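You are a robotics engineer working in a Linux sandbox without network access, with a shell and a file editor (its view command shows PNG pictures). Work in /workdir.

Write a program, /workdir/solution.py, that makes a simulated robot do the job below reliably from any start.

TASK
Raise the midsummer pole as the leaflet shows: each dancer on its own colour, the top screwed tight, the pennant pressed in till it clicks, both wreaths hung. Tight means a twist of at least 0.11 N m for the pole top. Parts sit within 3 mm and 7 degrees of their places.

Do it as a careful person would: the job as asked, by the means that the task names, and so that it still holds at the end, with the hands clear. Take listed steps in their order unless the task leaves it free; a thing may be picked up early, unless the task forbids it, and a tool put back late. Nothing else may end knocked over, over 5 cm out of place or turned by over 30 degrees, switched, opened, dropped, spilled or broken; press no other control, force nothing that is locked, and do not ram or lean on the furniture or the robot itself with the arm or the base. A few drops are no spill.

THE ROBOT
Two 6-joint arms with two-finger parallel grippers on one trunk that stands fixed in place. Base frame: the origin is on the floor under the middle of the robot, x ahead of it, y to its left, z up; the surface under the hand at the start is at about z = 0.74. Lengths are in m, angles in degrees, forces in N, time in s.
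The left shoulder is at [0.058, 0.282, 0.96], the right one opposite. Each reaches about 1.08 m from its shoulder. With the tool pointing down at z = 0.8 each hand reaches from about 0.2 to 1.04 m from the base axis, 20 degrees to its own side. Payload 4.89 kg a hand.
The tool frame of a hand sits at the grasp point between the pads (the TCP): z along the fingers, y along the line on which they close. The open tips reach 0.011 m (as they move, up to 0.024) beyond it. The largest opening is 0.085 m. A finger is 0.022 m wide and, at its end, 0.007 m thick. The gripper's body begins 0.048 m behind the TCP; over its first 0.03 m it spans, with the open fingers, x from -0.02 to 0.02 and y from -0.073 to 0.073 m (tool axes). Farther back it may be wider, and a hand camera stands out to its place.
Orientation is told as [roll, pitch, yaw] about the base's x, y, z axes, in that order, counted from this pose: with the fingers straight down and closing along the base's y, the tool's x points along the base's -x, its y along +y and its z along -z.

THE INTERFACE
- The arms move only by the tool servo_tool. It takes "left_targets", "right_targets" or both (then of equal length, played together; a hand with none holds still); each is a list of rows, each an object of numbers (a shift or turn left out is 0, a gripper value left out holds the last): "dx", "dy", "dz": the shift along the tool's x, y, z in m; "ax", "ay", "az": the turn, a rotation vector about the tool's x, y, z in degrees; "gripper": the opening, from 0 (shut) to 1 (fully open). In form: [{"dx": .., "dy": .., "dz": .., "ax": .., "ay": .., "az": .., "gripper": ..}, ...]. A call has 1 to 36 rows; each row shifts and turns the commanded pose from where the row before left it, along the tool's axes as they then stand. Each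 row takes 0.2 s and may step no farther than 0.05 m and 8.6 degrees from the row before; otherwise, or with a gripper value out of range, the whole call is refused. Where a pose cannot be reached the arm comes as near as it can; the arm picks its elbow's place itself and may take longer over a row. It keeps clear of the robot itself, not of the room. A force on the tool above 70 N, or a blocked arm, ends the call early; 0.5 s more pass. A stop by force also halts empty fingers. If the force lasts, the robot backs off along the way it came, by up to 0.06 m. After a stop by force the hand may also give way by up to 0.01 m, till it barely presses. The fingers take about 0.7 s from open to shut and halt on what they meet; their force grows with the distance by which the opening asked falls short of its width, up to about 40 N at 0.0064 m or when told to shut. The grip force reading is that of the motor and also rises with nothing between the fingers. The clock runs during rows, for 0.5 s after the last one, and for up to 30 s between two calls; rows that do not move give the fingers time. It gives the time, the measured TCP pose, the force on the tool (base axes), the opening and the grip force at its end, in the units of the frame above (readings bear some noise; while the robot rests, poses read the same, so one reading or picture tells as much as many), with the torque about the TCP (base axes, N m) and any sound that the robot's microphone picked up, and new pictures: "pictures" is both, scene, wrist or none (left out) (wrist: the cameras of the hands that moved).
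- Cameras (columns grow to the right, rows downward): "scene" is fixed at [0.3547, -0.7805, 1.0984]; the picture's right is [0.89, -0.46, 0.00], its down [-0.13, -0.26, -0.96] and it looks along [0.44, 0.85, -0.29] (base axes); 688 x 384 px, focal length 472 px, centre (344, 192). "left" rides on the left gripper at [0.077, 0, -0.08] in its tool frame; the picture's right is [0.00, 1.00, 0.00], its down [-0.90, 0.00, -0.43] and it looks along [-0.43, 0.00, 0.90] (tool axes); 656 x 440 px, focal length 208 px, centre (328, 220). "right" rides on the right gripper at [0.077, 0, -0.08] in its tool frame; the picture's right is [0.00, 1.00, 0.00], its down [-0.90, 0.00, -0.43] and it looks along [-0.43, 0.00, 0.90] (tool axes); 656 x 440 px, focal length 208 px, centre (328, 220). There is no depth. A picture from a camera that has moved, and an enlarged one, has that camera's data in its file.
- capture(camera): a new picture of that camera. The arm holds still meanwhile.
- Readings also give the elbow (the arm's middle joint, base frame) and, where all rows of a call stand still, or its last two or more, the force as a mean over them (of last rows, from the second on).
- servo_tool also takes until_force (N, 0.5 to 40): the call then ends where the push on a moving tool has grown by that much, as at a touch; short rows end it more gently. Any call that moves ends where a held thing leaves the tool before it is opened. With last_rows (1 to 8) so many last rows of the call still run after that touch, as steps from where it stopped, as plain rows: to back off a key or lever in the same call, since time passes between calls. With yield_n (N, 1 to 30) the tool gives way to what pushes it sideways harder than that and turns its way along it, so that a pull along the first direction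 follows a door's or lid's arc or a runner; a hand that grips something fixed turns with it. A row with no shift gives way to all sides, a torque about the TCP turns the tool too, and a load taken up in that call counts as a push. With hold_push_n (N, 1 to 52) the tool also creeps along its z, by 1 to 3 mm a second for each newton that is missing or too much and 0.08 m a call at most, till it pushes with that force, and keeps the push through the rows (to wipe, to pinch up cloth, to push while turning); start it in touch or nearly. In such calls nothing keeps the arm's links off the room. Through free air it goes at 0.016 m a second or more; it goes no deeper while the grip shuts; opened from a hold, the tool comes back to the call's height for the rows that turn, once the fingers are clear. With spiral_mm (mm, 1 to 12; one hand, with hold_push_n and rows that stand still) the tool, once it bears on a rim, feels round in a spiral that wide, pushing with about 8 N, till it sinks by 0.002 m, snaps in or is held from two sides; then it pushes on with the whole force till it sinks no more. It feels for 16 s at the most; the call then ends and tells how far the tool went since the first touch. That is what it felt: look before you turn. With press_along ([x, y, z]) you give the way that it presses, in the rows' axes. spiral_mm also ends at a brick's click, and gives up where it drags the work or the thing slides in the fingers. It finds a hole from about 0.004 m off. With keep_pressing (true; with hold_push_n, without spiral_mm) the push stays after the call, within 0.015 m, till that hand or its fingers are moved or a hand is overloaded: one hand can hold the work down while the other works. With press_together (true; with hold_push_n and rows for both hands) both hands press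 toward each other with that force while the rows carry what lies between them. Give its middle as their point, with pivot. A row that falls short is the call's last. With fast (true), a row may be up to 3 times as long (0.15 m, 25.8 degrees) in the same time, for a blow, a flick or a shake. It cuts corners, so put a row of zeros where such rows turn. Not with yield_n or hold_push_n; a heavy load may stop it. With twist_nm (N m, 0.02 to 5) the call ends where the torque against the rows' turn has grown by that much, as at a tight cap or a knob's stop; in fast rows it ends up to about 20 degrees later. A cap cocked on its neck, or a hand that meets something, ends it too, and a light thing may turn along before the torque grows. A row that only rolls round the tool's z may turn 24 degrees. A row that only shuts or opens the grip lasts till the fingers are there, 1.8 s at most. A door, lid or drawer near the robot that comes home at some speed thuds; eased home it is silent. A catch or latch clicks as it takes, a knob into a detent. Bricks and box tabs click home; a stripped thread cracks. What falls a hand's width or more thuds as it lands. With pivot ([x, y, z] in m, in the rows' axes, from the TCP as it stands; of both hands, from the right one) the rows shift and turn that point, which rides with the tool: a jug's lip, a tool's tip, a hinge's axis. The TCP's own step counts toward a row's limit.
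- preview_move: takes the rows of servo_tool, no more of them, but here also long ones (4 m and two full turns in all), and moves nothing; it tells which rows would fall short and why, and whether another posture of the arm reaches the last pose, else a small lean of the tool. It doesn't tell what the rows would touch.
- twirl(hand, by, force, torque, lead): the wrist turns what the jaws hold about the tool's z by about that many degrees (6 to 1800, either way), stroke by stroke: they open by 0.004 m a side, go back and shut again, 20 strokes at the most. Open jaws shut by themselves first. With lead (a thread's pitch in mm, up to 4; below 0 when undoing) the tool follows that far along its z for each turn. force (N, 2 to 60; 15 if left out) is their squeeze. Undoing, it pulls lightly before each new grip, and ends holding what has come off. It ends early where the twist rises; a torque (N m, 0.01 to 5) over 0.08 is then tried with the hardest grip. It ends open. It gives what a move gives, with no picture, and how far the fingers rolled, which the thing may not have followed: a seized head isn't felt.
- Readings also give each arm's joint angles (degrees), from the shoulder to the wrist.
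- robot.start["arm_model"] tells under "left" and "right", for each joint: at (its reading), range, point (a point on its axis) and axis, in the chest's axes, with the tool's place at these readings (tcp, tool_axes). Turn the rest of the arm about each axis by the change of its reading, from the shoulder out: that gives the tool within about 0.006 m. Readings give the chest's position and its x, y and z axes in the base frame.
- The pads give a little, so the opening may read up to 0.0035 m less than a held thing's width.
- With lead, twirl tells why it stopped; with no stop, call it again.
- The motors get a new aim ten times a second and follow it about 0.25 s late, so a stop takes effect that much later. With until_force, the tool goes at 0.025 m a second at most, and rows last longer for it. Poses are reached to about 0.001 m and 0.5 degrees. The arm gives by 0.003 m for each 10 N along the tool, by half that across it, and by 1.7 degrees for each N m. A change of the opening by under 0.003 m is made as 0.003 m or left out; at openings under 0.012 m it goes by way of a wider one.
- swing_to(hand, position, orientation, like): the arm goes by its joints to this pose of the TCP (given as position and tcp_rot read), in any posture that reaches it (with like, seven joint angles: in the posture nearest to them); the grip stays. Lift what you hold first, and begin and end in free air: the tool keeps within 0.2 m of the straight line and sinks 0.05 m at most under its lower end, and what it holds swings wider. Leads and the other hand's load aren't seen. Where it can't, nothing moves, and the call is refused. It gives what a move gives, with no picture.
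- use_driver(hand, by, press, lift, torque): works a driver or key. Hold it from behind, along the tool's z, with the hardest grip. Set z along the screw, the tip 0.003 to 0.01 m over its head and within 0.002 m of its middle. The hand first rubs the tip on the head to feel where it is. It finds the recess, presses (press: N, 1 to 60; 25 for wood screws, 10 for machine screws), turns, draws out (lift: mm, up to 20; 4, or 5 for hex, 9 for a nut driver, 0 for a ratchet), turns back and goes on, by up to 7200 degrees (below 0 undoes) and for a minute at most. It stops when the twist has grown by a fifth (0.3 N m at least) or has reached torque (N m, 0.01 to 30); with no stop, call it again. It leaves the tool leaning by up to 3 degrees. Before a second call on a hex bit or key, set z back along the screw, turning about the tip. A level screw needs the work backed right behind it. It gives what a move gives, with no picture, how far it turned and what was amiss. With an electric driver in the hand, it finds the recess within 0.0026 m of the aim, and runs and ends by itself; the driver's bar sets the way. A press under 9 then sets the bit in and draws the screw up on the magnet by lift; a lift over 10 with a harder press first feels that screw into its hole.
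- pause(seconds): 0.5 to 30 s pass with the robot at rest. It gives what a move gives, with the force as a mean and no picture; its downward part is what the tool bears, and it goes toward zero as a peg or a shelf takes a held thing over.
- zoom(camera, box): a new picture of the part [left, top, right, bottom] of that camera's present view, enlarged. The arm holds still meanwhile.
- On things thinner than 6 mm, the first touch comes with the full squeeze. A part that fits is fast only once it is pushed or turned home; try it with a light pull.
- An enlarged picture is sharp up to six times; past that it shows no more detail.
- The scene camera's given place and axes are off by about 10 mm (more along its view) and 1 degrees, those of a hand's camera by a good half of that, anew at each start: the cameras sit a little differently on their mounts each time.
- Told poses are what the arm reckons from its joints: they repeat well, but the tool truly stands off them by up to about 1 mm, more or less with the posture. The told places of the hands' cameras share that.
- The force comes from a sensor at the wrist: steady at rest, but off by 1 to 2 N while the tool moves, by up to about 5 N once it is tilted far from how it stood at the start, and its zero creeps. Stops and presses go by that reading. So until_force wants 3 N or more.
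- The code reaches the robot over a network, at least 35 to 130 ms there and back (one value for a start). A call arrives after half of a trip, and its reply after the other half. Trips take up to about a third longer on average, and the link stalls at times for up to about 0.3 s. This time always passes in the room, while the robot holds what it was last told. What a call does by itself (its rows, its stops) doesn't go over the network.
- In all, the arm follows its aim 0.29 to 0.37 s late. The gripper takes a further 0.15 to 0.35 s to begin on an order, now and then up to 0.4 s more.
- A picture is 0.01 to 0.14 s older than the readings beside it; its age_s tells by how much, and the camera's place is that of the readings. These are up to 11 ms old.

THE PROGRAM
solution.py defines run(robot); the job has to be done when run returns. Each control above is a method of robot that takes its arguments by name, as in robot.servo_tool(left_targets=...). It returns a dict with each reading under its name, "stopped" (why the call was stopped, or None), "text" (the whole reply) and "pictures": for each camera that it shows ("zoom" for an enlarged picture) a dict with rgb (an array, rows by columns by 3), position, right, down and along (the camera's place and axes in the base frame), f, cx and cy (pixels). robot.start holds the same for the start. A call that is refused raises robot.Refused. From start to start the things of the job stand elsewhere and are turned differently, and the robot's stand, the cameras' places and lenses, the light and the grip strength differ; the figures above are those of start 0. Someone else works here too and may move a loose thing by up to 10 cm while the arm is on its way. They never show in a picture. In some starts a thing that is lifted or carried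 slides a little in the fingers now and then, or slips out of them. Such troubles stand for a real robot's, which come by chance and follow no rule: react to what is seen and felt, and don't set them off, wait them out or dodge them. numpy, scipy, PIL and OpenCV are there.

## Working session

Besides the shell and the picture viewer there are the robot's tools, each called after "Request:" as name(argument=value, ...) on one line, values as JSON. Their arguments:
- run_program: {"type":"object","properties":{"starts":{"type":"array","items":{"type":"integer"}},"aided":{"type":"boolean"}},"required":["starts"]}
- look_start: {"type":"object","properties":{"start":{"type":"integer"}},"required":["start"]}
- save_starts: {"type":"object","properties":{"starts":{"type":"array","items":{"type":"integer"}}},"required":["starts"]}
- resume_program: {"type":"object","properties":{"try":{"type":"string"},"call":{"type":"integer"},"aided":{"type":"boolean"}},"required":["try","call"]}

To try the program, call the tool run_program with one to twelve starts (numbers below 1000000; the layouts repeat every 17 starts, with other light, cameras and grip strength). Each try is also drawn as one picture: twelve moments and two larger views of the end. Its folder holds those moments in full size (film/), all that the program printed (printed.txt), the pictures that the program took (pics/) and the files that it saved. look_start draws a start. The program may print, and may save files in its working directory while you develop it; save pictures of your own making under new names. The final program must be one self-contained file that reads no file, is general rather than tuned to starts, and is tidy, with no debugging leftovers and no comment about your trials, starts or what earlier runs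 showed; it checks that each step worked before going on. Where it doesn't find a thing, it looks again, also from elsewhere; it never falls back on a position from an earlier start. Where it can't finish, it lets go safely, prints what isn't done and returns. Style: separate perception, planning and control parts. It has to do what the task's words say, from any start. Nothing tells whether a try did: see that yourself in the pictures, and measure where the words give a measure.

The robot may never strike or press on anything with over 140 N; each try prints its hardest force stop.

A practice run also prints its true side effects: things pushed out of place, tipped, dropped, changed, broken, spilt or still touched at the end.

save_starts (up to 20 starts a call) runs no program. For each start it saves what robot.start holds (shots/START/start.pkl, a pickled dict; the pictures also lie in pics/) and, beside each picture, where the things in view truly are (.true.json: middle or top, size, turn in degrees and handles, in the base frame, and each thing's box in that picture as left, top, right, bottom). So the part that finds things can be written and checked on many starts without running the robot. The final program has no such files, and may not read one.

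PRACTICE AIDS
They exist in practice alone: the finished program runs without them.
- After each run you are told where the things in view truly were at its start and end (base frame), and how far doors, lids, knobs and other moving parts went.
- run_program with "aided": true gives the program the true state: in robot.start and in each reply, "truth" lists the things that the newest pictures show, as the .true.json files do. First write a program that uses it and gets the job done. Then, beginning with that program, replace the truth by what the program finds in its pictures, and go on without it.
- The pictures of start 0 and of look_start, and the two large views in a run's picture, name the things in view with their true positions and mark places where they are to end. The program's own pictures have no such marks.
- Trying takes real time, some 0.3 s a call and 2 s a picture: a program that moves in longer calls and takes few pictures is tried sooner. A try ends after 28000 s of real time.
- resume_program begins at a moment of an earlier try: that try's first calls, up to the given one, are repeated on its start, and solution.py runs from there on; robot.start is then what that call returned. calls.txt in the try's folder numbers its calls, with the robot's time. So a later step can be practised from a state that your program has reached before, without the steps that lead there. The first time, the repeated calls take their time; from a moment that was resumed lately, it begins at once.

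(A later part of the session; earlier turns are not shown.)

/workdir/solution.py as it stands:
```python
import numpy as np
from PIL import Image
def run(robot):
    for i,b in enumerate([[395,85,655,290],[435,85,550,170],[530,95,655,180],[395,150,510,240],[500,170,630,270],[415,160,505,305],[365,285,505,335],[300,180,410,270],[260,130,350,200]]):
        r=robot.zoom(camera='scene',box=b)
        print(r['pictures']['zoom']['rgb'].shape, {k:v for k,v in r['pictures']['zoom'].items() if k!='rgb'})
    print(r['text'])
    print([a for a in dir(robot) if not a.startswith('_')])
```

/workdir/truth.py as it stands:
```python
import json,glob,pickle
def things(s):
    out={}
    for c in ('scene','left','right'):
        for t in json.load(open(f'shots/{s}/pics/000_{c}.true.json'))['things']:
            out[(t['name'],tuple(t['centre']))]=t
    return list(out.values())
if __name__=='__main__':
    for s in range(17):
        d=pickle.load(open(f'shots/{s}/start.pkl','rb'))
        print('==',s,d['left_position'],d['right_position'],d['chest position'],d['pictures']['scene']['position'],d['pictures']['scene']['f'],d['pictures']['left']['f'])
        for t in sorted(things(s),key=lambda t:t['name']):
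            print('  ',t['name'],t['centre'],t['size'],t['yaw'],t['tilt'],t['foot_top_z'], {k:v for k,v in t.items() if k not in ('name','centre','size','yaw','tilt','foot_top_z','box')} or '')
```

```bash
cd /workdir; ls -R runs/002_start0; cat runs/002_start0/calls.txt; cat > mont.py <<'E'
import sys
from PIL import Image, ImageDraw
def mont(files,out,cols=3,scale=1.0,label=True):
    ims=[Image.open(f).convert('RGB') if isinstance(f,str) else Image.fromarray(f) for f in files]
    ims=[m.resize((int(m.width*scale),int(m.height*scale)),Image.LANCZOS) if scale!=1 else m for m in ims]
    w=max(m.width for m in ims);h=max(m.height for m in ims)
    W=Image.new('RGB',(w*cols,h*((len(ims)+cols-1)//cols)))
    for i,m in enumerate(ims):
        if label and isinstance(files[i],str): ImageDraw.Draw(m).text((3,3),files[i].split('/')[-1],fill=(255,0,255))
        W.paste(m,(w*(i%cols),h*(i//cols)))
    W.save(out)
if __name__=='__main__':
    mont(sys.argv[3:],'tmp/m.png',int(sys.argv[1]),float(sys.argv[2]))
E
python3 mont.py 3 1 runs/002_start0/pics/*zoom*.png
```

```text
runs/002_start0:
calls.txt
film
film.png
pics
printed.txt
solution.py

runs/002_start0/film:
00_0s.png
01_0s.png
02_0s.png
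03_0s.png
04_0s.png
05_0s.png
06_1s.png
07_1s.png
08_1s.png
09_1s.png
10_1s.png
11_1s.png

runs/002_start0/pics:
000_left.json
000_left.png
000_right.json
000_right.png
000_scene.json
000_scene.png
001_zoom.json
001_zoom.png
002_zoom.json
002_zoom.png
003_zoom.json
003_zoom.png
004_zoom.json
004_zoom.png
005_zoom.json
005_zoom.png
006_zoom.json
006_zoom.png
007_zoom.json
007_zoom.png
008_zoom.json
008_zoom.png
009_zoom.json
009_zoom.png
1 0.1 s zoom
2 0.1 s zoom
3 0.2 s zoom
4 0.3 s zoom
5 0.3 s zoom
6 0.4 s zoom
7 0.5 s zoom
8 0.6 s zoom
9 0.6 s zoom
```

View /workdir/tmp/m.png

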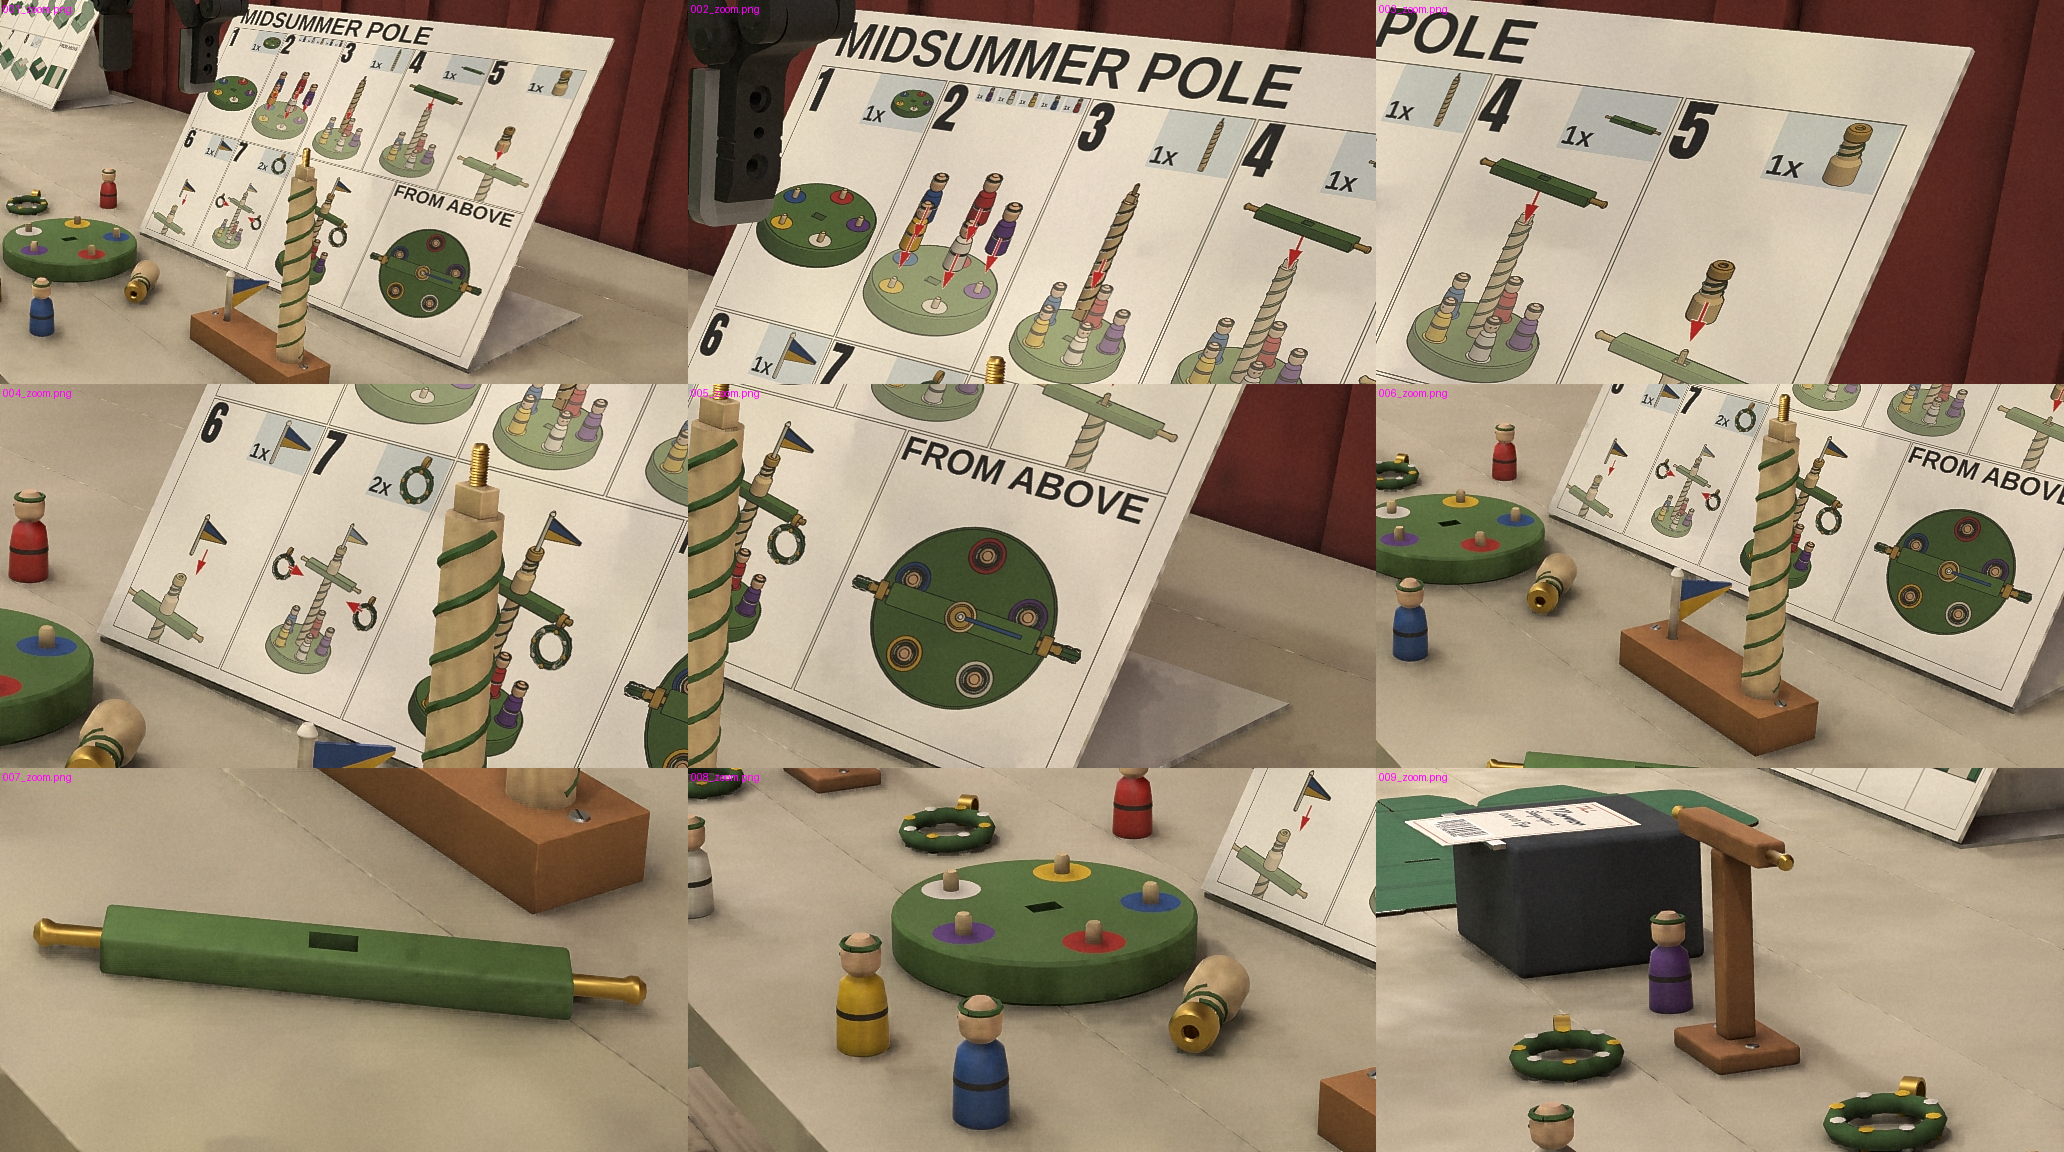

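```bash
cd /workdir; cat > xlib.py <<'E'
import numpy as np, pickle, json
from scipy.spatial.transform import Rotation as Rot
DOWN=np.diag([-1.,1.,-1.])
def rpy(r,p,y): return Rot.from_euler('xyz',[r,p,y],degrees=True).as_matrix()@DOWN
def unit(v): v=np.asarray(v,float); return v/np.linalg.norm(v)
class X:
    def __init__(s,robot):
        s.r=robot; s.last=robot.start; s.log=[]
    def pose(s,h):
        return np.array(s.last[h+'_position']), rpy(*s.last[h+'_tcp_rot'])
    def rows(s,h,p,R,step=0.04,turn=8,grip=None):
        p0,R0=s.pose(h); p=np.asarray(p,float)
        if R is None: R=R0
        rv=Rot.from_matrix(R0.T@R).as_rotvec()
        n=int(max(1,np.ceil(np.linalg.norm(p-p0)/step),np.ceil(np.degrees(np.linalg.norm(rv))/turn)))
        out=[]
        for i in range(n):
            Ri=R0@Rot.from_rotvec(rv*i/n).as_matrix()
            d=Ri.T@(p-p0)/n; a=np.degrees(rv)/n
            row=dict(dx=d[0],dy=d[1],dz=d[2],ax=a[0],ay=a[1],az=a[2])
            row={k:float(v) for k,v in row.items()}
            if grip is not None: row['gripper']=float(grip)
            out.append(row)
        return out
    def servo(s,h,rows,**k):
        for i in range(0,len(rows),36):
            s.last=s.r.servo_tool(**{h+'_targets':rows[i:i+36]},**k)
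            if s.last['stopped']: print('STOPPED',s.last['stopped']); break
        return s.last
    def go(s,h,p,R=None,step=0.04,grip=None,**k):
        r=s.servo(h,s.rows(h,p,R,step,grip=grip),**k)
        q,Q=s.pose(h)
        print('go',h,np.round(p,4),'err mm',np.round((q-p)*1e3,1),'deg',None if R is None else np.round(np.degrees(Rot.from_matrix(Q@R.T).as_rotvec()),1),'F',r[h+'_wrist_force'],'t',r['time'])
        return r
    def grip(s,h,w):
        r=s.servo(h,[dict(gripper=float(w/0.085))]); print('grip',h,w,r[h+'_opening'],r[h+'_gripper_force']); return r
    def keep(s,name,pic,h):
        s.log.append(dict(name=name,pic=pic,h=h,pose=s.pose(h) if h!='scene' else None,state={k:v for k,v in s.last.items() if k not in('pictures','text')}))
        return pic
    def cap(s,h,name=''):
        r=s.r.capture(camera=h); s.lastpic=r['pictures'][h]; s.truth=r.get('truth')
        return s.keep(name,r['pictures'][h],h)
    def cam(s,h):
        p,R=s.pose(h)
        M=np.array([[0,1,0],[-.9035,0,-.4285],[-.4285,0,.9035]]).T
        return p+R@[0.076,0,-0.08],R@M
    def zoom(s,h,P,z=6,name=''):
        if h=='scene':
            q=s.r.start['pictures']['scene'] if 'scene' in s.r.start['pictures'] else s.r.capture(camera='scene')['pictures']['scene']
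            c,C=q['position'],np.array([q['right'],q['down'],q['along']]).T; f=q['f']; W,H=688,384
        else:
            c,C=s.cam(h); f=207.5; W,H=656,440
        v=C.T@(np.asarray(P)-c); u=f*v[:2]/v[2]+[W/2,H/2]
        w,hh=W/z/2,H/z/2
        u=np.clip(u,[w,hh],[W-w,H-hh])
        r=s.r.zoom(camera=h,box=[float(u[0]-w),float(u[1]-hh),float(u[0]+w),float(u[1]+hh)])
        return s.keep(name,r['pictures']['zoom'],h)
    def save(s,f='log.pkl'): pickle.dump(s.log,open(f,'wb'))
E
cat > x1.py <<'E'
def run(robot):
    x=X(robot)
    print(robot.start['truth'])
    F=np.array([0.788,0.043,0.76])
    x.go('left',[0.62,0.40,1.05],rpy(0,0,0))
    x.go('right',[0.70,0.043,1.05],rpy(0,0,0))
    print(x.last['text'])
    for i,(dx,dy,z,r,p,y) in enumerate([(0,0,.86,0,0,0),(0,0,.86,0,0,60),(0,0,.86,0,0,-60),(0.03,0,.88,0,25,0),(-0.03,0,.85,0,-30,0),(0,0,.87,0,0,100),(0,0,.87,0,0,-100),(0,0,.95,0,0,0)]):
        x.go('right',[F[0]+dx,F[1]+dy,z],rpy(r,p,y))
        x.cap('right','foot%d'%i)
        x.zoom('right',F,2,'footz%d'%i)
        if i in(0,3): x.zoom('right',F,6,'footzz%d'%i)
    print(x.truth)
    x.save()
E
cat xlib.py x1.py > solution.py
```

```text
(no output)
```

Request:
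run_program(starts=[0], aided=true)

```text
start 0: the program ran to its end; ended at 25 s after 28 calls; force stops 0; side effects: none; picture: runs/003_start0/film.png
truly, at the start (base frame, m): maypole foot middle [0.788, 0.043, 0.756], turned 178.0 degrees; peg dancer middle [0.921, 0.183, 0.766], turned -146.0 degrees; peg dancer middle [0.676, -0.112, 0.766], turned -149.0 degrees; peg dancer middle [0.662, -0.025, 0.766], turned -141.0 degrees; peg dancer middle [0.651, 0.175, 0.766], turned -129.0 degrees; peg dancer middle [0.813, 0.467, 0.766], turned 96.0 degrees; garlanded pole middle [0.81, -0.29, 0.842], turned -90.0 degrees; crossbar middle [0.714, -0.315, 0.746], turned 142.0 degrees; flower wreath middle [0.731, 0.396, 0.747], turned 165.0 degrees; flower wreath middle [0.826, 0.226, 0.747], turned 134.0 degrees; pole top middle [0.804, -0.08, 0.752], turned -138.0 degrees; pennant middle [0.835, -0.206, 0.777], turned 10.0 degrees; address label middle [0.785, 0.62, 0.815], turned -90.0 degrees; leaflet middle [1.02, -0.125, 0.873], turned -82.0 degrees; label feeder middle [0.811, 0.62, 0.777], turned -90.0 degrees
truly, at the end (base frame, m): maypole foot middle [0.788, 0.043, 0.756], turned 178.0 degrees; peg dancer middle [0.921, 0.183, 0.766], turned -146.0 degrees; peg dancer middle [0.676, -0.112, 0.766], turned -149.0 degrees; peg dancer middle [0.662, -0.025, 0.766], turned -141.0 degrees; peg dancer middle [0.651, 0.175, 0.766], turned -129.0 degrees; peg dancer middle [0.813, 0.467, 0.766], turned 96.0 degrees; garlanded pole middle [0.81, -0.29, 0.842], turned -90.0 degrees; crossbar middle [0.714, -0.315, 0.746], turned 142.0 degrees; flower wreath middle [0.731, 0.396, 0.747], turned 165.0 degrees; flower wreath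 middle [0.826, 0.226, 0.747], turned 134.0 degrees; pole top middle [0.804, -0.08, 0.752], turned -138.0 degrees; pennant middle [0.835, -0.206, 0.777], turned 10.0 degrees; leaflet middle [1.02, -0.125, 0.873], turned -82.0 degrees; address label middle [0.785, 0.62, 0.815], turned -90.0 degrees; label feeder middle [0.811, 0.62, 0.777], turned -90.0 degrees
 0.3] F [-0.5, 0.4, -0.5] t 17.0
go right [0.788 0.043 0.87 ] err mm [-0.1 -0.6  0.1] deg [-0.1  0.1 -0.1] F [-0.3, 0.0, -0.1] t 20.4
go right [0.788 0.043 0.87 ] err mm [ 0.6  0.2 -0.2] deg [ -0.2  -0.2 -60.9] F [-0.3, 0.0, 0.1] t 24.1
go right [0.788 0.043 0.95 ] err mm [ -0.4   0.9 -80.1] deg [ 1.000e-01 -4.000e-01 -1.609e+02] F [-0.3, -0.2, 0.0] t 25.2
[{'name': 'maypole foot', 'centre': [0.788, 0.043, 0.756], 'size': [0.15, 0.15, 0.032], 'yaw': 178.0, 'tilt': 0, 'foot_top_z': [0.74, 0.772]}, {'name': 'peg dancer', 'centre': [0.921, 0.183, 0.766], 'size': [0.024, 0.024, 0.052], 'yaw': -146.0, 'tilt': 0, 'foot_top_z': [0.74, 0.792]}, {'name': 'peg dancer', 'centre': [0.676, -0.112, 0.766], 'size': [0.024, 0.024, 0.052], 'yaw': -149.0, 'tilt': 0, 'foot_top_z': [0.74, 0.792]}, {'name': 'peg dancer', 'centre': [0.662, -0.025, 0.766], 'size': [0.024, 0.024, 0.052], 'yaw': -141.0, 'tilt': 0, 'foot_top_z': [0.74, 0.792]}, {'name': 'peg dancer', 'centre': [0.651, 0.175, 0.766], 'size': [0.024, 0.024, 0.052], 'yaw': -129.0, 'tilt': 0, 'foot_top_z': [0.74, 0.792]}, {'name': 'peg dancer', 'centre': [0.813, 0.467, 0.766], 'size': [0.024, 0.024, 0.052], 'yaw': 96.0, 'tilt': 0, 'foot_top_z': [0.74, 0.792]}, {'name': 'garlanded pole', 'centre': [0.81, -0.29, 0.842], 'size': [0.021, 0.021, 0.191], 'yaw': -90.0, 'tilt': 0, 'foot_top_z': [0.747, 0.938]}, {'name': 'crossbar', 'centre': [0.714, -0.315, 0.746], 'size': [0.17, 0.02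, 0.012], 'yaw': 142.0, 'tilt': 0, 'foot_top_z': [0.74, 0.752]}, {'name': 'flower wreath', 'centre': [0.731, 0.396, 0.747], 'size': [0.06, 0.018, 0.074], 'yaw': 165.0, 'tilt': 86, 'foot_top_z': [0.736, 0.759]}, {'name': 'flower wreath', 'centre': [0.826, 0.226, 0.747], 'size': [0.06, 0.018, 0.074], 'yaw': 134.0, 'tilt': 86, 'foot_top_z': [0.736, 0.759]}, {'name': 'pole top', 'centre': [0.804, -0.08, 0.752], 'size': [0.026, 0.026, 0.055], 'yaw': -138.0, 'tilt': 94, 'foot_top_z': [0.738, 0.767]}, {'name': 'pennant', 'centre': [0.835, -0.206, 0.777], 'size': [0.055, 0.006, 0.063], 'yaw': 10.0, 'tilt': 2, 'foot_top_z': [0.744, 0.809]}, {'name': 'leaflet', 'centre': [1.02, -0.125, 0.873], 'size': [0.42, 0.193, 0.265], 'yaw': -82.0, 'tilt': 0, 'foot_top_z': [0.74, 1.005]}, {'name': 'address label', 'centre': [0.785, 0.62, 0.815], 'size': [0.076, 0.114, 0.0], 'yaw': -90.0, 'tilt': 0, 'foot_top_z': [0.814, 0.816]}, {'name': 'label feeder', 'centre': [0.811, 0.62, 0.777], 'size': [0.12, 0.118, 0.075], 'yaw': -90.0, 'tilt': 0, 'foot_top_z': [0.74, 0.815]}]
```

```bash
cd /workdir; R=runs/003_start0; ls $R $R/pics | grep -v json | tr '\n' ' '; grep -v "^\[{" $R/printed.txt | cut -c1-300; python3 mont.py 3 1 $(ls $R/pics/*.png | grep -v 000_ | head -12)
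```

```text
runs/003_start0: calls.txt film film.png log.pkl pics printed.txt solution.py  runs/003_start0/pics: 000_left.png 000_right.png 000_scene.png 005_right.png 006_zoom.png 007_zoom.png 009_right.png 010_zoom.png 013_right.png 014_zoom.png 016_right.png 017_zoom.png 018_zoom.png 020_right.png 021_zoom.png 024_right.png 025_zoom.png 027_right.png 028_zoom.png 030_right.png 031_zoom.png go left [0.62 0.4  1.05] err mm [-0.5  0.   0. ] deg [-0.2 -0.1 -0. ] F [0.0, 0.2, 0.3] t 1.6
go right [0.7   0.043 1.05 ] err mm [-0.1  0.1 -1. ] deg [-0.2  0.   0. ] F [-0.1, 0.0, 0.0] t 4.1
time: 4.1
left_position: [0.6197, 0.4002, 1.0499]
left_tcp_rot: [0.0, 0.0, 0.0]
left_wrist_force: [-0.2, -0.1, 0.3]
left_moment: [0.03, -0.02, -0.01]
left_opening: 0.0852
left_gripper_force: 0.1
left_joint angles: [-11.8, 8.4, 0.0, 94.7, 103.0, 90.0, -11.8]
left_elbow: [0.1224, 0.4261, 1.3799]
right_position: [0.6999, 0.0431, 1.049]
right_tcp_rot: [-0.2, 0.0, 0.0]
right_wrist_force: [-0.1, 0.0, 0.0]
right_moment: [0.02, -0.01, 0.01]
right_opening: 0.0852
right_gripper_force: 0.0
right_joint angles: [26.2, 42.5, 0.0, 44.8, 87.3, 90.1, 26.1]
right_elbow: [0.315, -0.2874, 1.2731]
right joints allow a turn about the tool's z of: [150.0, -200.0]
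chest position: [0.0, 0.0, 0.9601]
chest axes: [[1.0, 0.0001, 0.0], [-0.0001, 1.0, -0.0001], [0.0, 0.0001, 1.0]]
go right [0.788 0.043 0.86 ] err mm [0.1 0.1 0.6] deg [-0.1  0.1  0.1] F [-0.4, -0.1, 0.1] t 6.1
go right [0.788 0.043 0.86 ] err mm [ 0.3  0.2 -0.4] deg [ 0.3 -0.1  0.1] F [-0.5, 0.1, -0.2] t 8.6
go right [0.788 0.043 0.86 ] err mm [ 0.2  0.3 -0.3] deg [-0.3 -0.2 -0.2] F [-0.2, 0.4, -0.4] t 12.7
go right [0.818 0.043 0.88 ] err mm [-15.7  -0.9 -10.6] deg [ -6.3 -11.9 -30.6] F [-0.1, -0.1, -0.1] t 14.6
go right [0.758 0.043 0.85 ] err mm [-0.7  0.4  0. ] deg [-0.1  0.1  0.3] F [-0.5, 0.4, -0.5] t 17.0
go right [0.788 0.043 0.87 ] err mm [-0.1 -0.6  0.1] deg [-0.1  0.1 -0.1] F [-0.3, 0.0, -0.1] t 20.4
go right [0.788 0.043 0.87 ] err mm [ 0.6  0.2 -0.2] deg [ -0.2  -0.2 -60.9] F [-0.3, 0.0, 0.1] t 24.1
go right [0.788 0.043 0.95 ] err mm [ -0.4   0.9 -80.1] deg [ 1.000e-01 -4.000e-01 -1.609e+02] F [-0.3, -0.2, 0.0] t 25.2
```

View /workdir/tmp/m.png

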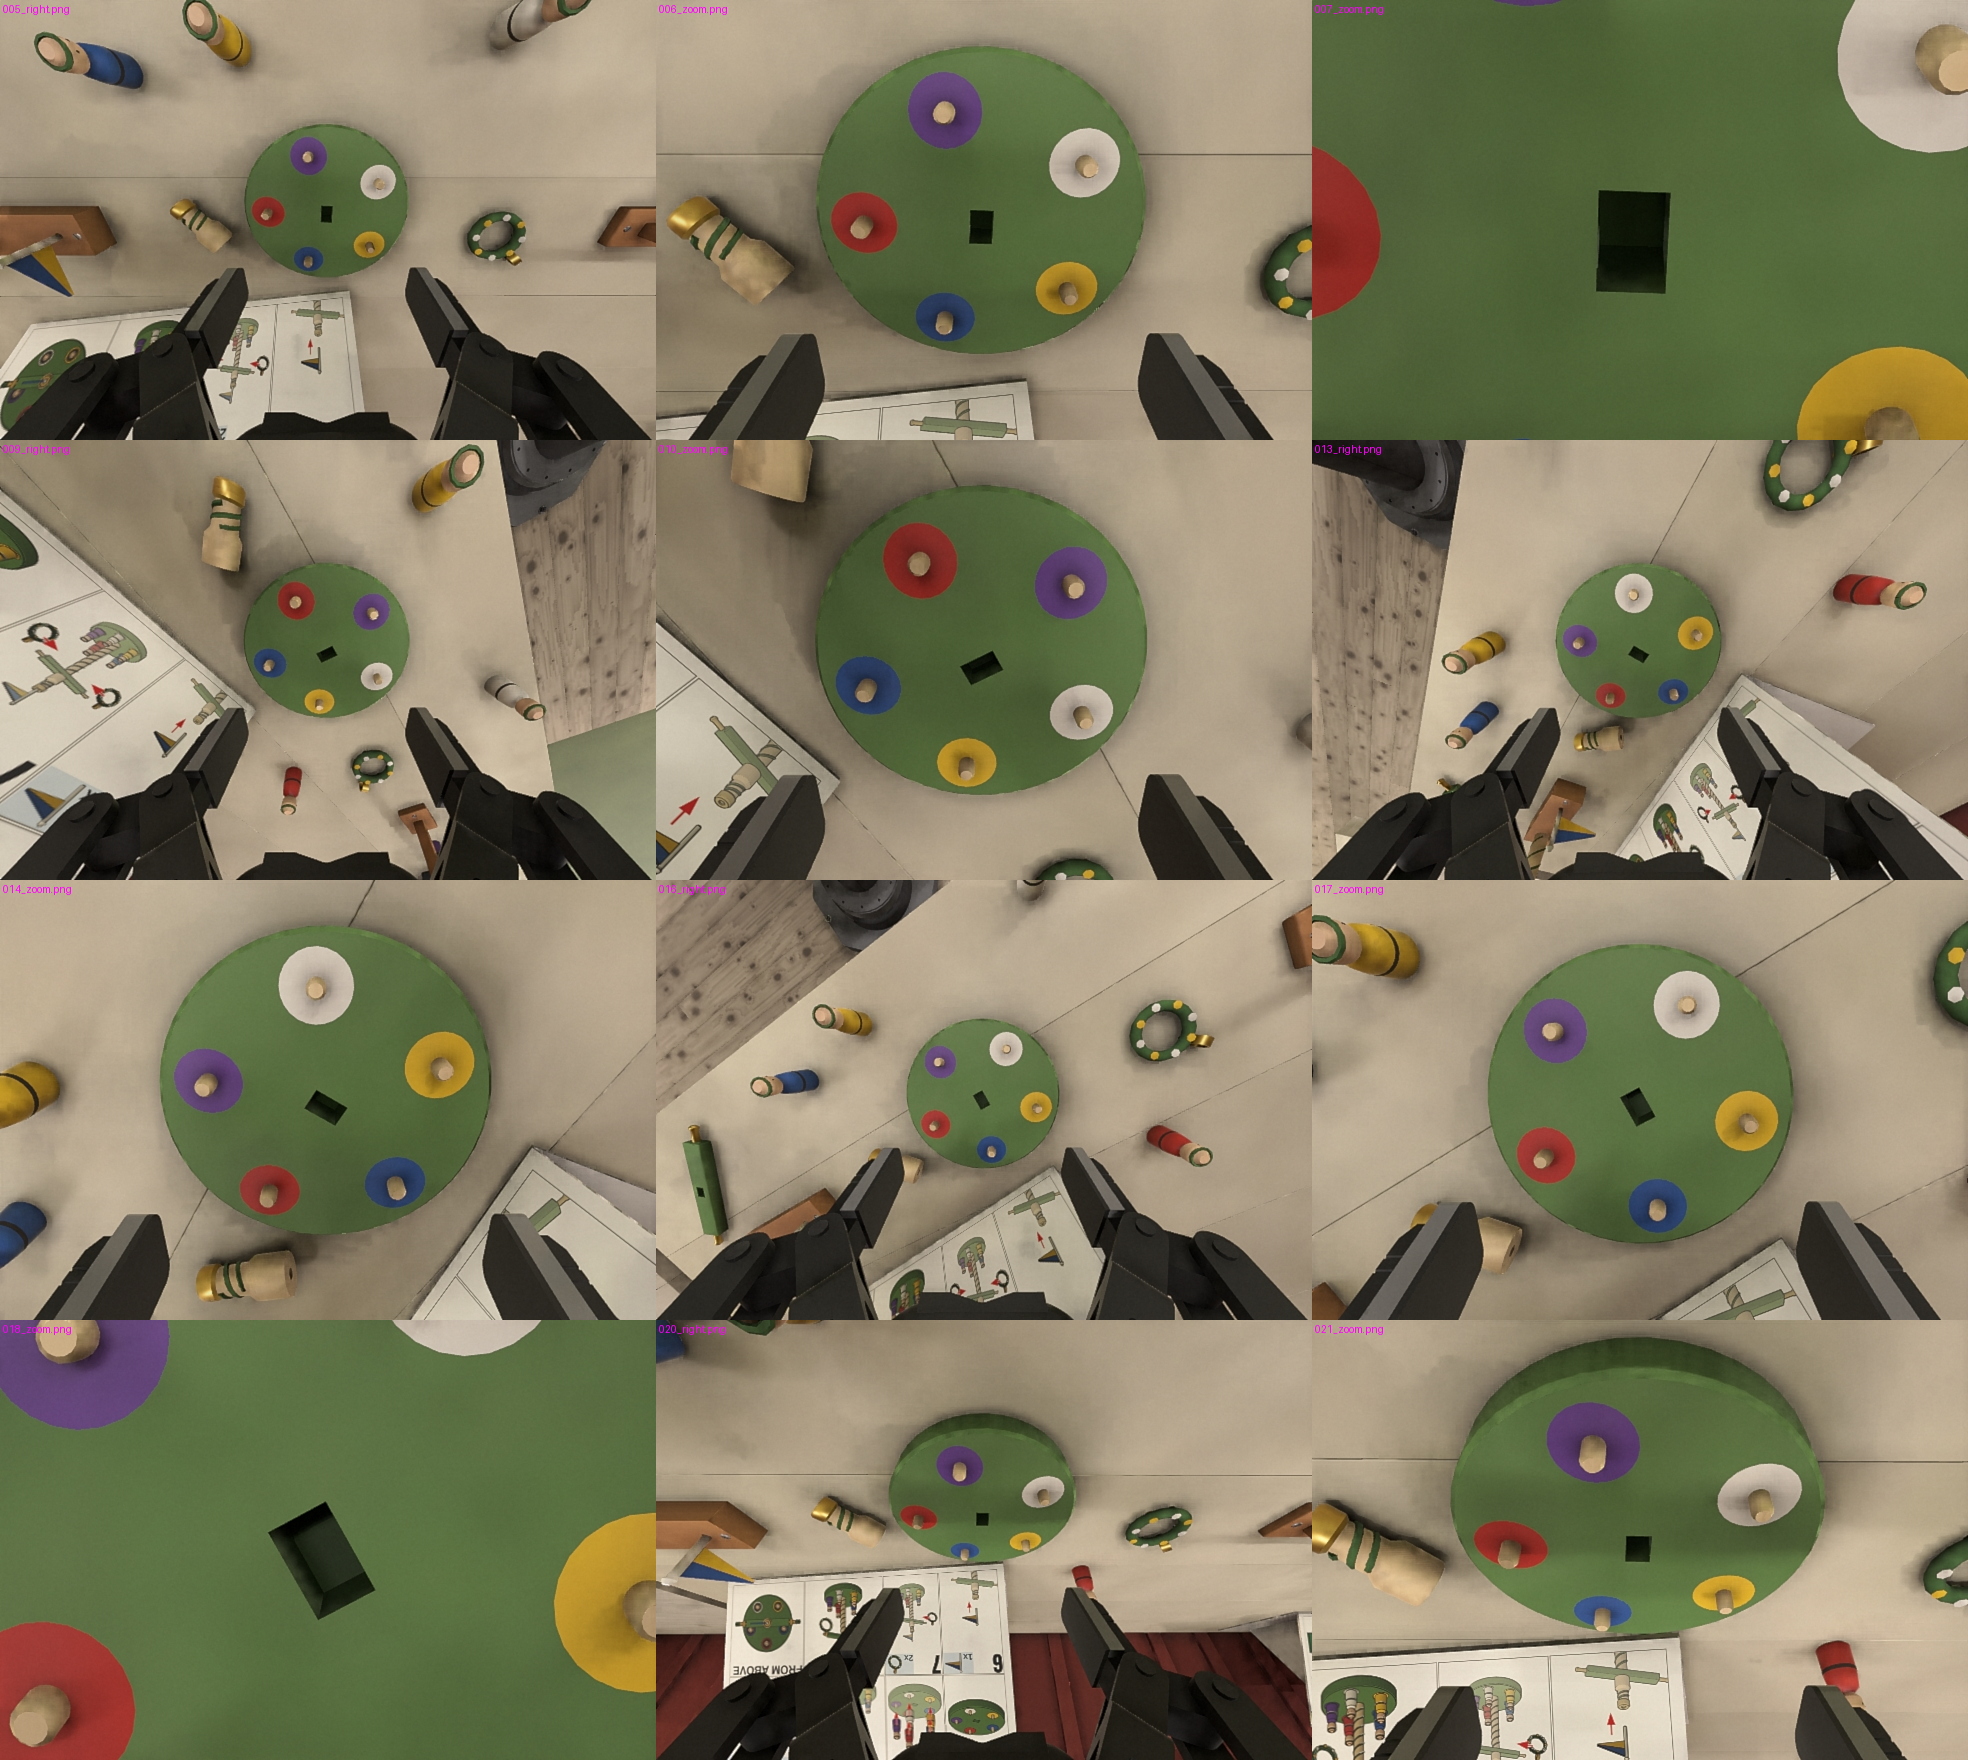

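```bash
cd /workdir
cat > kin.py <<'E'
import numpy as np
from scipy.spatial.transform import Rotation as Rot
DOWN=np.diag([-1.,1.,-1.])
UP=np.array([0,0,1.])
def ik(h,p,R):
    s=1 if h=='left' else -1
    B=np.array([0.06,0.42*s,0.96]); t=R[:,2]; d=p-0.242*t-B
    rho=np.hypot(*d[:2]); psi=np.arctan2(d[1],d[0])-np.arcsin(-s*0.134/rho)
    f=np.array([np.cos(psi),np.sin(psi),0]); n=np.array([-f[1],f[0],0])
    al=np.arcsin(t@n); t0=(t-np.sin(al)*n)/np.cos(al); w=np.cross(t0,n)
    th=np.arctan2(-w[2],w@f); u=d@f-0.1*(w@f); v=d[2]-0.1*w[2]
    a,b=0.425,0.392; c=(u*u+v*v-a*a-b*b)/(2*a*b)
    if abs(c)>1: return None
    q4=np.arccos(c); q2=np.arctan2(u,v)-np.arctan2(b*np.sin(q4),a+b*c)
    y0=np.cos(al)*n-np.sin(al)*t0; y=R[:,1]
    be=np.arctan2(np.cross(y0,y)@t,y0@y)
    return np.degrees([-s*psi,q2,q4,q2+q4-th,np.pi/2+s*al,-s*be])
E
python3 - <<'E'
from kin import *
from xlib import rpy
import pickle
for e in pickle.load(open('runs/003_start0/log.pkl','rb'))[::3]:
    print(ik('right',*e['pose']).round(1), e['state']['right_joint angles'])
print(ik('left',np.array([0.6197, 0.4002, 1.0499]),rpy(0,0,0)))
for e in pickle.load(open('runs/003_start0/log.pkl','rb')):
    q=e['pic']; p,R=e['pose']; C=np.array([q['right'],q['down'],q['along']]).T
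    if 'z' not in e['name']: print(R.T@(q['position']-p), np.degrees(Rot.from_matrix(R.T@C).as_rotvec()).round(2), q['f'])
E
cat > x1.py <<'E'
def lookpose(P,d,yaw,pitch):
    R=rpy(0,pitch,yaw); M=np.array([-.4285,0,.9035])
    c=np.asarray(P)-d*(R@M)
    return c-R@[0.076,0,-0.08],R
def run(robot):
    x=X(robot)
    # right hand: pole, pennant, crossbar, top ; left hand: dancers, wreaths
    def views(h,name,P,lst,zs):
        for i,(d,yaw,pitch) in enumerate(lst):
            p,R=lookpose(P,d,yaw,pitch)
            q,Q=x.pose(h)
            x.go(h,[q[0],q[1],max(q[2],0.9)],Q)
            x.go(h,p,R,step=0.045)
            x.servo(h,[dict(dx=0)])
            for j,(o,z) in enumerate(zs): x.zoom(h,np.asarray(P)+[0,0,o],z,f'{name}{i}_{j}')
    x.go('left',[0.62,0.40,1.05],rpy(0,0,0))
    x.go('right',[0.60,-0.1,1.0],rpy(0,0,0))
    F=[0.788,0.043,0.76]
    views('right','foot',F,[(.22,0,0),(.22,60,0),(.22,-60,0),(.22,100,0),(.22,30,-30),(.3,0,-10),(.2,0,-45)],[(0,2)])
    views('right','top',[0.804,-0.08,0.752],[(.17,48,-25),(.17,0,0),(.17,-42,-10),(.17,90,0)],[(0,4.5)])
    x.go('right',[0.60,-0.1,1.0],rpy(0,0,0))
    views('right','bar',[0.714,-0.315,0.746],[(.2,52,0),(.2,0,-20)],[(0,2.5),(0,6)])
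    x.go('right',[0.60,-0.3,1.0],rpy(0,0,0))
    views('right','pole',[0.81,-0.29,0.85],[(.25,0,-55),(.25,-40,-55)],[(0,2),(0.07,6),(-0.075,6)])
    x.go('right',[0.60,-0.2,1.0],rpy(0,0,0))
    views('right','pen',[0.825,-0.206,0.785],[(.2,0,-40),(.2,-70,-30)],[(0,6)])
    x.go('right',[0.60,-0.2,1.0],rpy(0,0,0))
    x.go('right',[0.50,-0.3,1.0],rpy(0,0,0))
    views('left','foot',F,[(.22,0,0),(.22,60,0),(.22,-60,0),(.22,-100,0),(.22,-30,-30),(.3,0,-10)],[(0,2)])
    views('left','dancer',[0.651,0.175,0.766],[(.17,0,-50),(.17,50,-45),(.17,0,0)],[(0,4.5)])
    views('left','wreath',[0.826,0.226,0.747],[(.17,0,10),(.17,-46,-35),(.17,44,-30),(.17,-60,0)],[(0,4.5)])
    x.go('left',[0.62,0.2,1.0],rpy(0,0,0))
    x.go('left',[0.45,0.2,1.0],rpy(0,0,0))
    x.go('right',[0.45,-0.15,1.05],rpy(0,0,0))
    p,R=lookpose([0.45,-0.15,1.13],0.4,-90,-64.6)
    x.go('left',p,R)
    x.zoom('left',[0.45,-0.15,1.15],2,'hand0')
    x.grip('right',0.0)
    x.zoom('left',[0.45,-0.15,1.06],6,'hand1')
    x.go('right',[0.45,-0.15,1.05],rpy(0,0,90))
    x.zoom('left',[0.45,-0.15,1.06],6,'hand2')
    x.cap('right','shut')
    for w in (0.024,0.05,0.085):
        x.grip('right',w); x.zoom('left',[0.45,-0.15,1.08],4,'handw%g'%w)
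    x.zoom('left',[0.45,-0.15,1.15],2,'hand3')
    x.save()
E
cat xlib.py x1.py > solution.py
```

```text
[ 23.5  59.8  40.6 100.3  90.1  23.4] [23.5, 59.8, 0.0, 40.5, 100.3, 90.0, 23.5]
[ 23.5  59.6  41.2 101.   89.7 -36.6] [23.4, 59.7, 0.0, 41.1, 100.9, 89.7, -36.7]
[ 23.6  59.8  40.8 100.6  90.4  83.8] [23.6, 59.8, 0.0, 40.8, 100.7, 90.4, 83.8]
[20.9 76.4  4.4 71.2 82.3 51.7] [20.9, 76.1, 0.0, 5.0, 71.5, 82.3, 51.7]
[ 23.5  59.4  40.   99.3  90.1 -76.4] [23.5, 59.4, 0.0, 39.9, 99.2, 90.0, -76.4]
[  23.6   59.6   39.8   99.3   90.3 -175.5] [23.6, 59.6, 0.0, 39.8, 99.3, 90.3, -175.5]
[-11.81706699   8.37734772  94.680328   103.05767573  90.
 -11.81706699]
[ 0.07603957  0.00019255 -0.08016787] [-19.93 -19.9   88.39] 207.5
[ 0.07641778 -0.00043963 -0.08050211] [-20.02 -19.79  88.36] 207.5
[ 0.07667764  0.00055804 -0.08023726] [-19.86 -19.97  88.31] 207.5
[ 0.07653741  0.00031535 -0.08035929] [-19.89 -19.94  88.35] 207.5
[ 0.07638955 -0.00018426 -0.07980083] [-20.   -19.89  88.28] 207.5
[ 0.07707323 -0.00094896 -0.08036738] [-20.15 -19.91  88.38] 207.5
[ 0.07729995 -0.00032623 -0.08040281] [-20.08 -20.07  88.29] 207.5
[ 0.07754704  0.00018263 -0.08040015] [-20.08 -20.06  88.35] 207.5
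```

Request:
run_program(starts=[0])

```text
start 0: the program ran to its end; ended at 173 s after 150 calls; force stops 0; side effects: none; picture: runs/004_start0/film.png
truly, at the start (base frame, m): maypole foot middle [0.788, 0.043, 0.756], turned 178.0 degrees; peg dancer middle [0.921, 0.183, 0.766], turned -146.0 degrees; peg dancer middle [0.676, -0.112, 0.766], turned -149.0 degrees; peg dancer middle [0.662, -0.025, 0.766], turned -141.0 degrees; peg dancer middle [0.651, 0.175, 0.766], turned -129.0 degrees; peg dancer middle [0.813, 0.467, 0.766], turned 96.0 degrees; garlanded pole middle [0.81, -0.29, 0.842], turned -90.0 degrees; crossbar middle [0.714, -0.315, 0.746], turned 142.0 degrees; flower wreath middle [0.731, 0.396, 0.747], turned 165.0 degrees; flower wreath middle [0.826, 0.226, 0.747], turned 134.0 degrees; pole top middle [0.804, -0.08, 0.752], turned -138.0 degrees; pennant middle [0.835, -0.206, 0.777], turned 10.0 degrees; address label middle [0.785, 0.62, 0.815], turned -90.0 degrees; leaflet middle [1.02, -0.125, 0.873], turned -82.0 degrees; label feeder middle [0.811, 0.62, 0.777], turned -90.0 degrees
truly, at the end (base frame, m): maypole foot middle [0.788, 0.043, 0.756], turned 178.0 degrees; peg dancer middle [0.921, 0.183, 0.766], turned -146.0 degrees; peg dancer middle [0.676, -0.112, 0.766], turned -149.0 degrees; peg dancer middle [0.662, -0.025, 0.766], turned -141.0 degrees; peg dancer middle [0.651, 0.175, 0.766], turned -129.0 degrees; peg dancer middle [0.813, 0.467, 0.766], turned 96.0 degrees; garlanded pole middle [0.81, -0.29, 0.842], turned -90.0 degrees; crossbar middle [0.714, -0.315, 0.746], turned 142.0 degrees; flower wreath middle [0.731, 0.396, 0.747], turned 165.0 degrees; flower wreath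 middle [0.826, 0.226, 0.747], turned 134.0 degrees; pole top middle [0.804, -0.08, 0.752], turned -138.0 degrees; pennant middle [0.835, -0.206, 0.777], turned 10.0 degrees
 0.4 -0.5  0. ] deg [ 0.1 -0.  -0.4] F [-0.2, 0.0, 0.6] t 110.1
go left [0.7917 0.0604 0.9   ] err mm [-0.4  0.5  0.2] deg [-0.  -0.1 -0. ] F [-0.3, 0.1, 0.1] t 112.1
go left [0.7229 0.0806 0.8537] err mm [0.  0.3 0.1] deg [ 0.1 -0.2  0.1] F [-0.1, 1.3, -2.2] t 114.8
go left [0.723  0.0809 0.9   ] err mm [ 0.   0.1 -0.5] deg [0.1 0.1 0. ] F [-0.5, 1.4, -2.4] t 117.0
go left [0.7031 0.043  0.939 ] err mm [ 0.  -0.6  0.6] deg [0.2 0.1 0. ] F [0.0, 0.6, -0.4] t 118.8
go left [0.7032 0.0425 0.9397] err mm [0.  0.  0.1] deg [0. 0. 0.] F [0.0, 0.4, -0.8] t 120.8
go left [0.5967 0.175  0.8157] err mm [-0.2 -0.2  0.2] deg [-0.3  0.3 -0.2] F [-0.9, 2.0, -2.3] t 122.7
go left [0.5967 0.1747 0.9   ] err mm [-0.9  0.4 -0.8] deg [-0.3 -0.4 -0. ] F [-0.9, 1.6, -2.7] t 125.1
go left [0.619  0.1368 0.8203] err mm [ 0.3 -0.3 -0.5] deg [0.4 0.  0.1] F [-0.8, -0.2, 0.5] t 127.2
go left [0.6193 0.1365 0.9   ] err mm [-0.4  0.3  0.4] deg [-0.  -0.1 -0.1] F [-1.0, -0.1, 0.6] t 129.6
go left [0.6542 0.175  0.8396] err mm [ 0.4 -0.4 -0.3] deg [-0.3  0.1  0.3] F [-0.2, 0.1, 0.1] t 132.1
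go left [0.6547 0.1745 0.9   ] err mm [-0.2  0.3 -0.1] deg [0. 0. 0.] F [0.0, -0.1, -0.2] t 134.3
go left [0.8419 0.226  0.8189] err mm [-0.1 -0.7  0.2] deg [ 0.4  0.2 -0.2] F [-0.2, -0.5, 0.5] t 136.0
go left [0.8419 0.2254 0.9   ] err mm [ 0.  -0.2  0.6] deg [-0.1 -0.1  0. ] F [-0.1, -0.6, 0.2] t 138.4
go left [0.7985 0.2545 0.8091] err mm [ 4.1 -5.7 16.8] deg [ 2.9 -1.5 -2. ] F [11.0, -15.3, 29.3] t 140.7
go left [0.8023 0.2484 0.9   ] err mm [ -2.4  10.  -16.9] deg [-3.4  1.4  2. ] F [-0.1, 2.0, -3.4] t 142.9
go left [0.8015 0.2023 0.8123] err mm [0.8 0.6 0.3] deg [-0.1 -0.1 -0. ] F [-0.4, 0.2, 0.5] t 146.0
go left [0.8023 0.203  0.9   ] err mm [0.2 0.2 0.4] deg [0. 0. 0.] F [-0.1, -0.1, 0.0] t 148.4
go left [0.8276 0.2233 0.8206] err mm [-0.7 -0.2 -0.6] deg [-0.3  0.4  0.1] F [0.0, 0.1, 0.4] t 151.9
go left [0.62 0.2  1.  ] err mm [-0.8 -1.2 -1.3] deg [ 0.4 -0.5  0. ] F [-0.6, 0.4, -0.3] t 155.3
go left [0.45 0.2  1.  ] err mm [ 0.4 -0.8  1.5] deg [ 0.   0.  -0.1] F [0.3, 0.4, 0.1] t 157.0
go right [ 0.45 -0.15  1.05] err mm [-0.3 -0.1 -0.4] deg [-0.3  0.1 -0.2] F [-0.2, 0.3, 0.5] t 158.8
go left [0.45   0.1451 1.1645] err mm [1.  0.7 0.3] deg [-0.2  0.1  0.3] F [-1.9, 2.9, -4.5] t 162.5
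grip right 0.0 0.0 31.6
go right [ 0.45 -0.15  1.05] err mm [-0.3 -0.2 -0.6] deg [-0.  -0.3  0. ] F [-0.4, -0.1, -0.1] t 167.7
grip right 0.024 0.024 0.0
grip right 0.05 0.0499 0.1
grip right 0.085 0.0847 0.0
```

```bash
cd /workdir; R=$(ls -d runs/* | tail -1); grep -v "^\[{" $R/printed.txt | awk '{print}' | cut -c1-120 | grep -E "STOP|grip|err mm \[[^]]*[0-9][0-9]\.|err mm \[[^]]*[2-9]\.[0-9] " | head -30; cat > lv.py <<'E'
import pickle,sys,re
from mont import mont
from PIL import Image,ImageDraw
import numpy as np
L=pickle.load(open(sys.argv[1]+'/log.pkl','rb'))
ims=[]
for e in L:
    if re.search(sys.argv[2],e['name']):
        m=Image.fromarray(e['pic']['rgb']); ImageDraw.Draw(m).text((3,3),e['name'],fill=(255,0,255)); ims.append(np.array(m))
mont(ims,'tmp/m.png',int(sys.argv[3]) if len(sys.argv)>3 else 3,float(sys.argv[4]) if len(sys.argv)>4 else 1)
E
python3 lv.py $R "top|dancer|pen"
```

```text
go left [0.7985 0.2545 0.8091] err mm [ 4.1 -5.7 16.8] deg [ 2.9 -1.5 -2. ] F [11.0, -15.3, 29.3] t 140.7
go left [0.8023 0.2484 0.9   ] err mm [ -2.4  10.  -16.9] deg [-3.4  1.4  2. ] F [-0.1, 2.0, -3.4] t 142.9
grip right 0.0 0.0 31.6
grip right 0.024 0.024 0.0
grip right 0.05 0.0499 0.1
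grip right 0.085 0.0847 0.0
```

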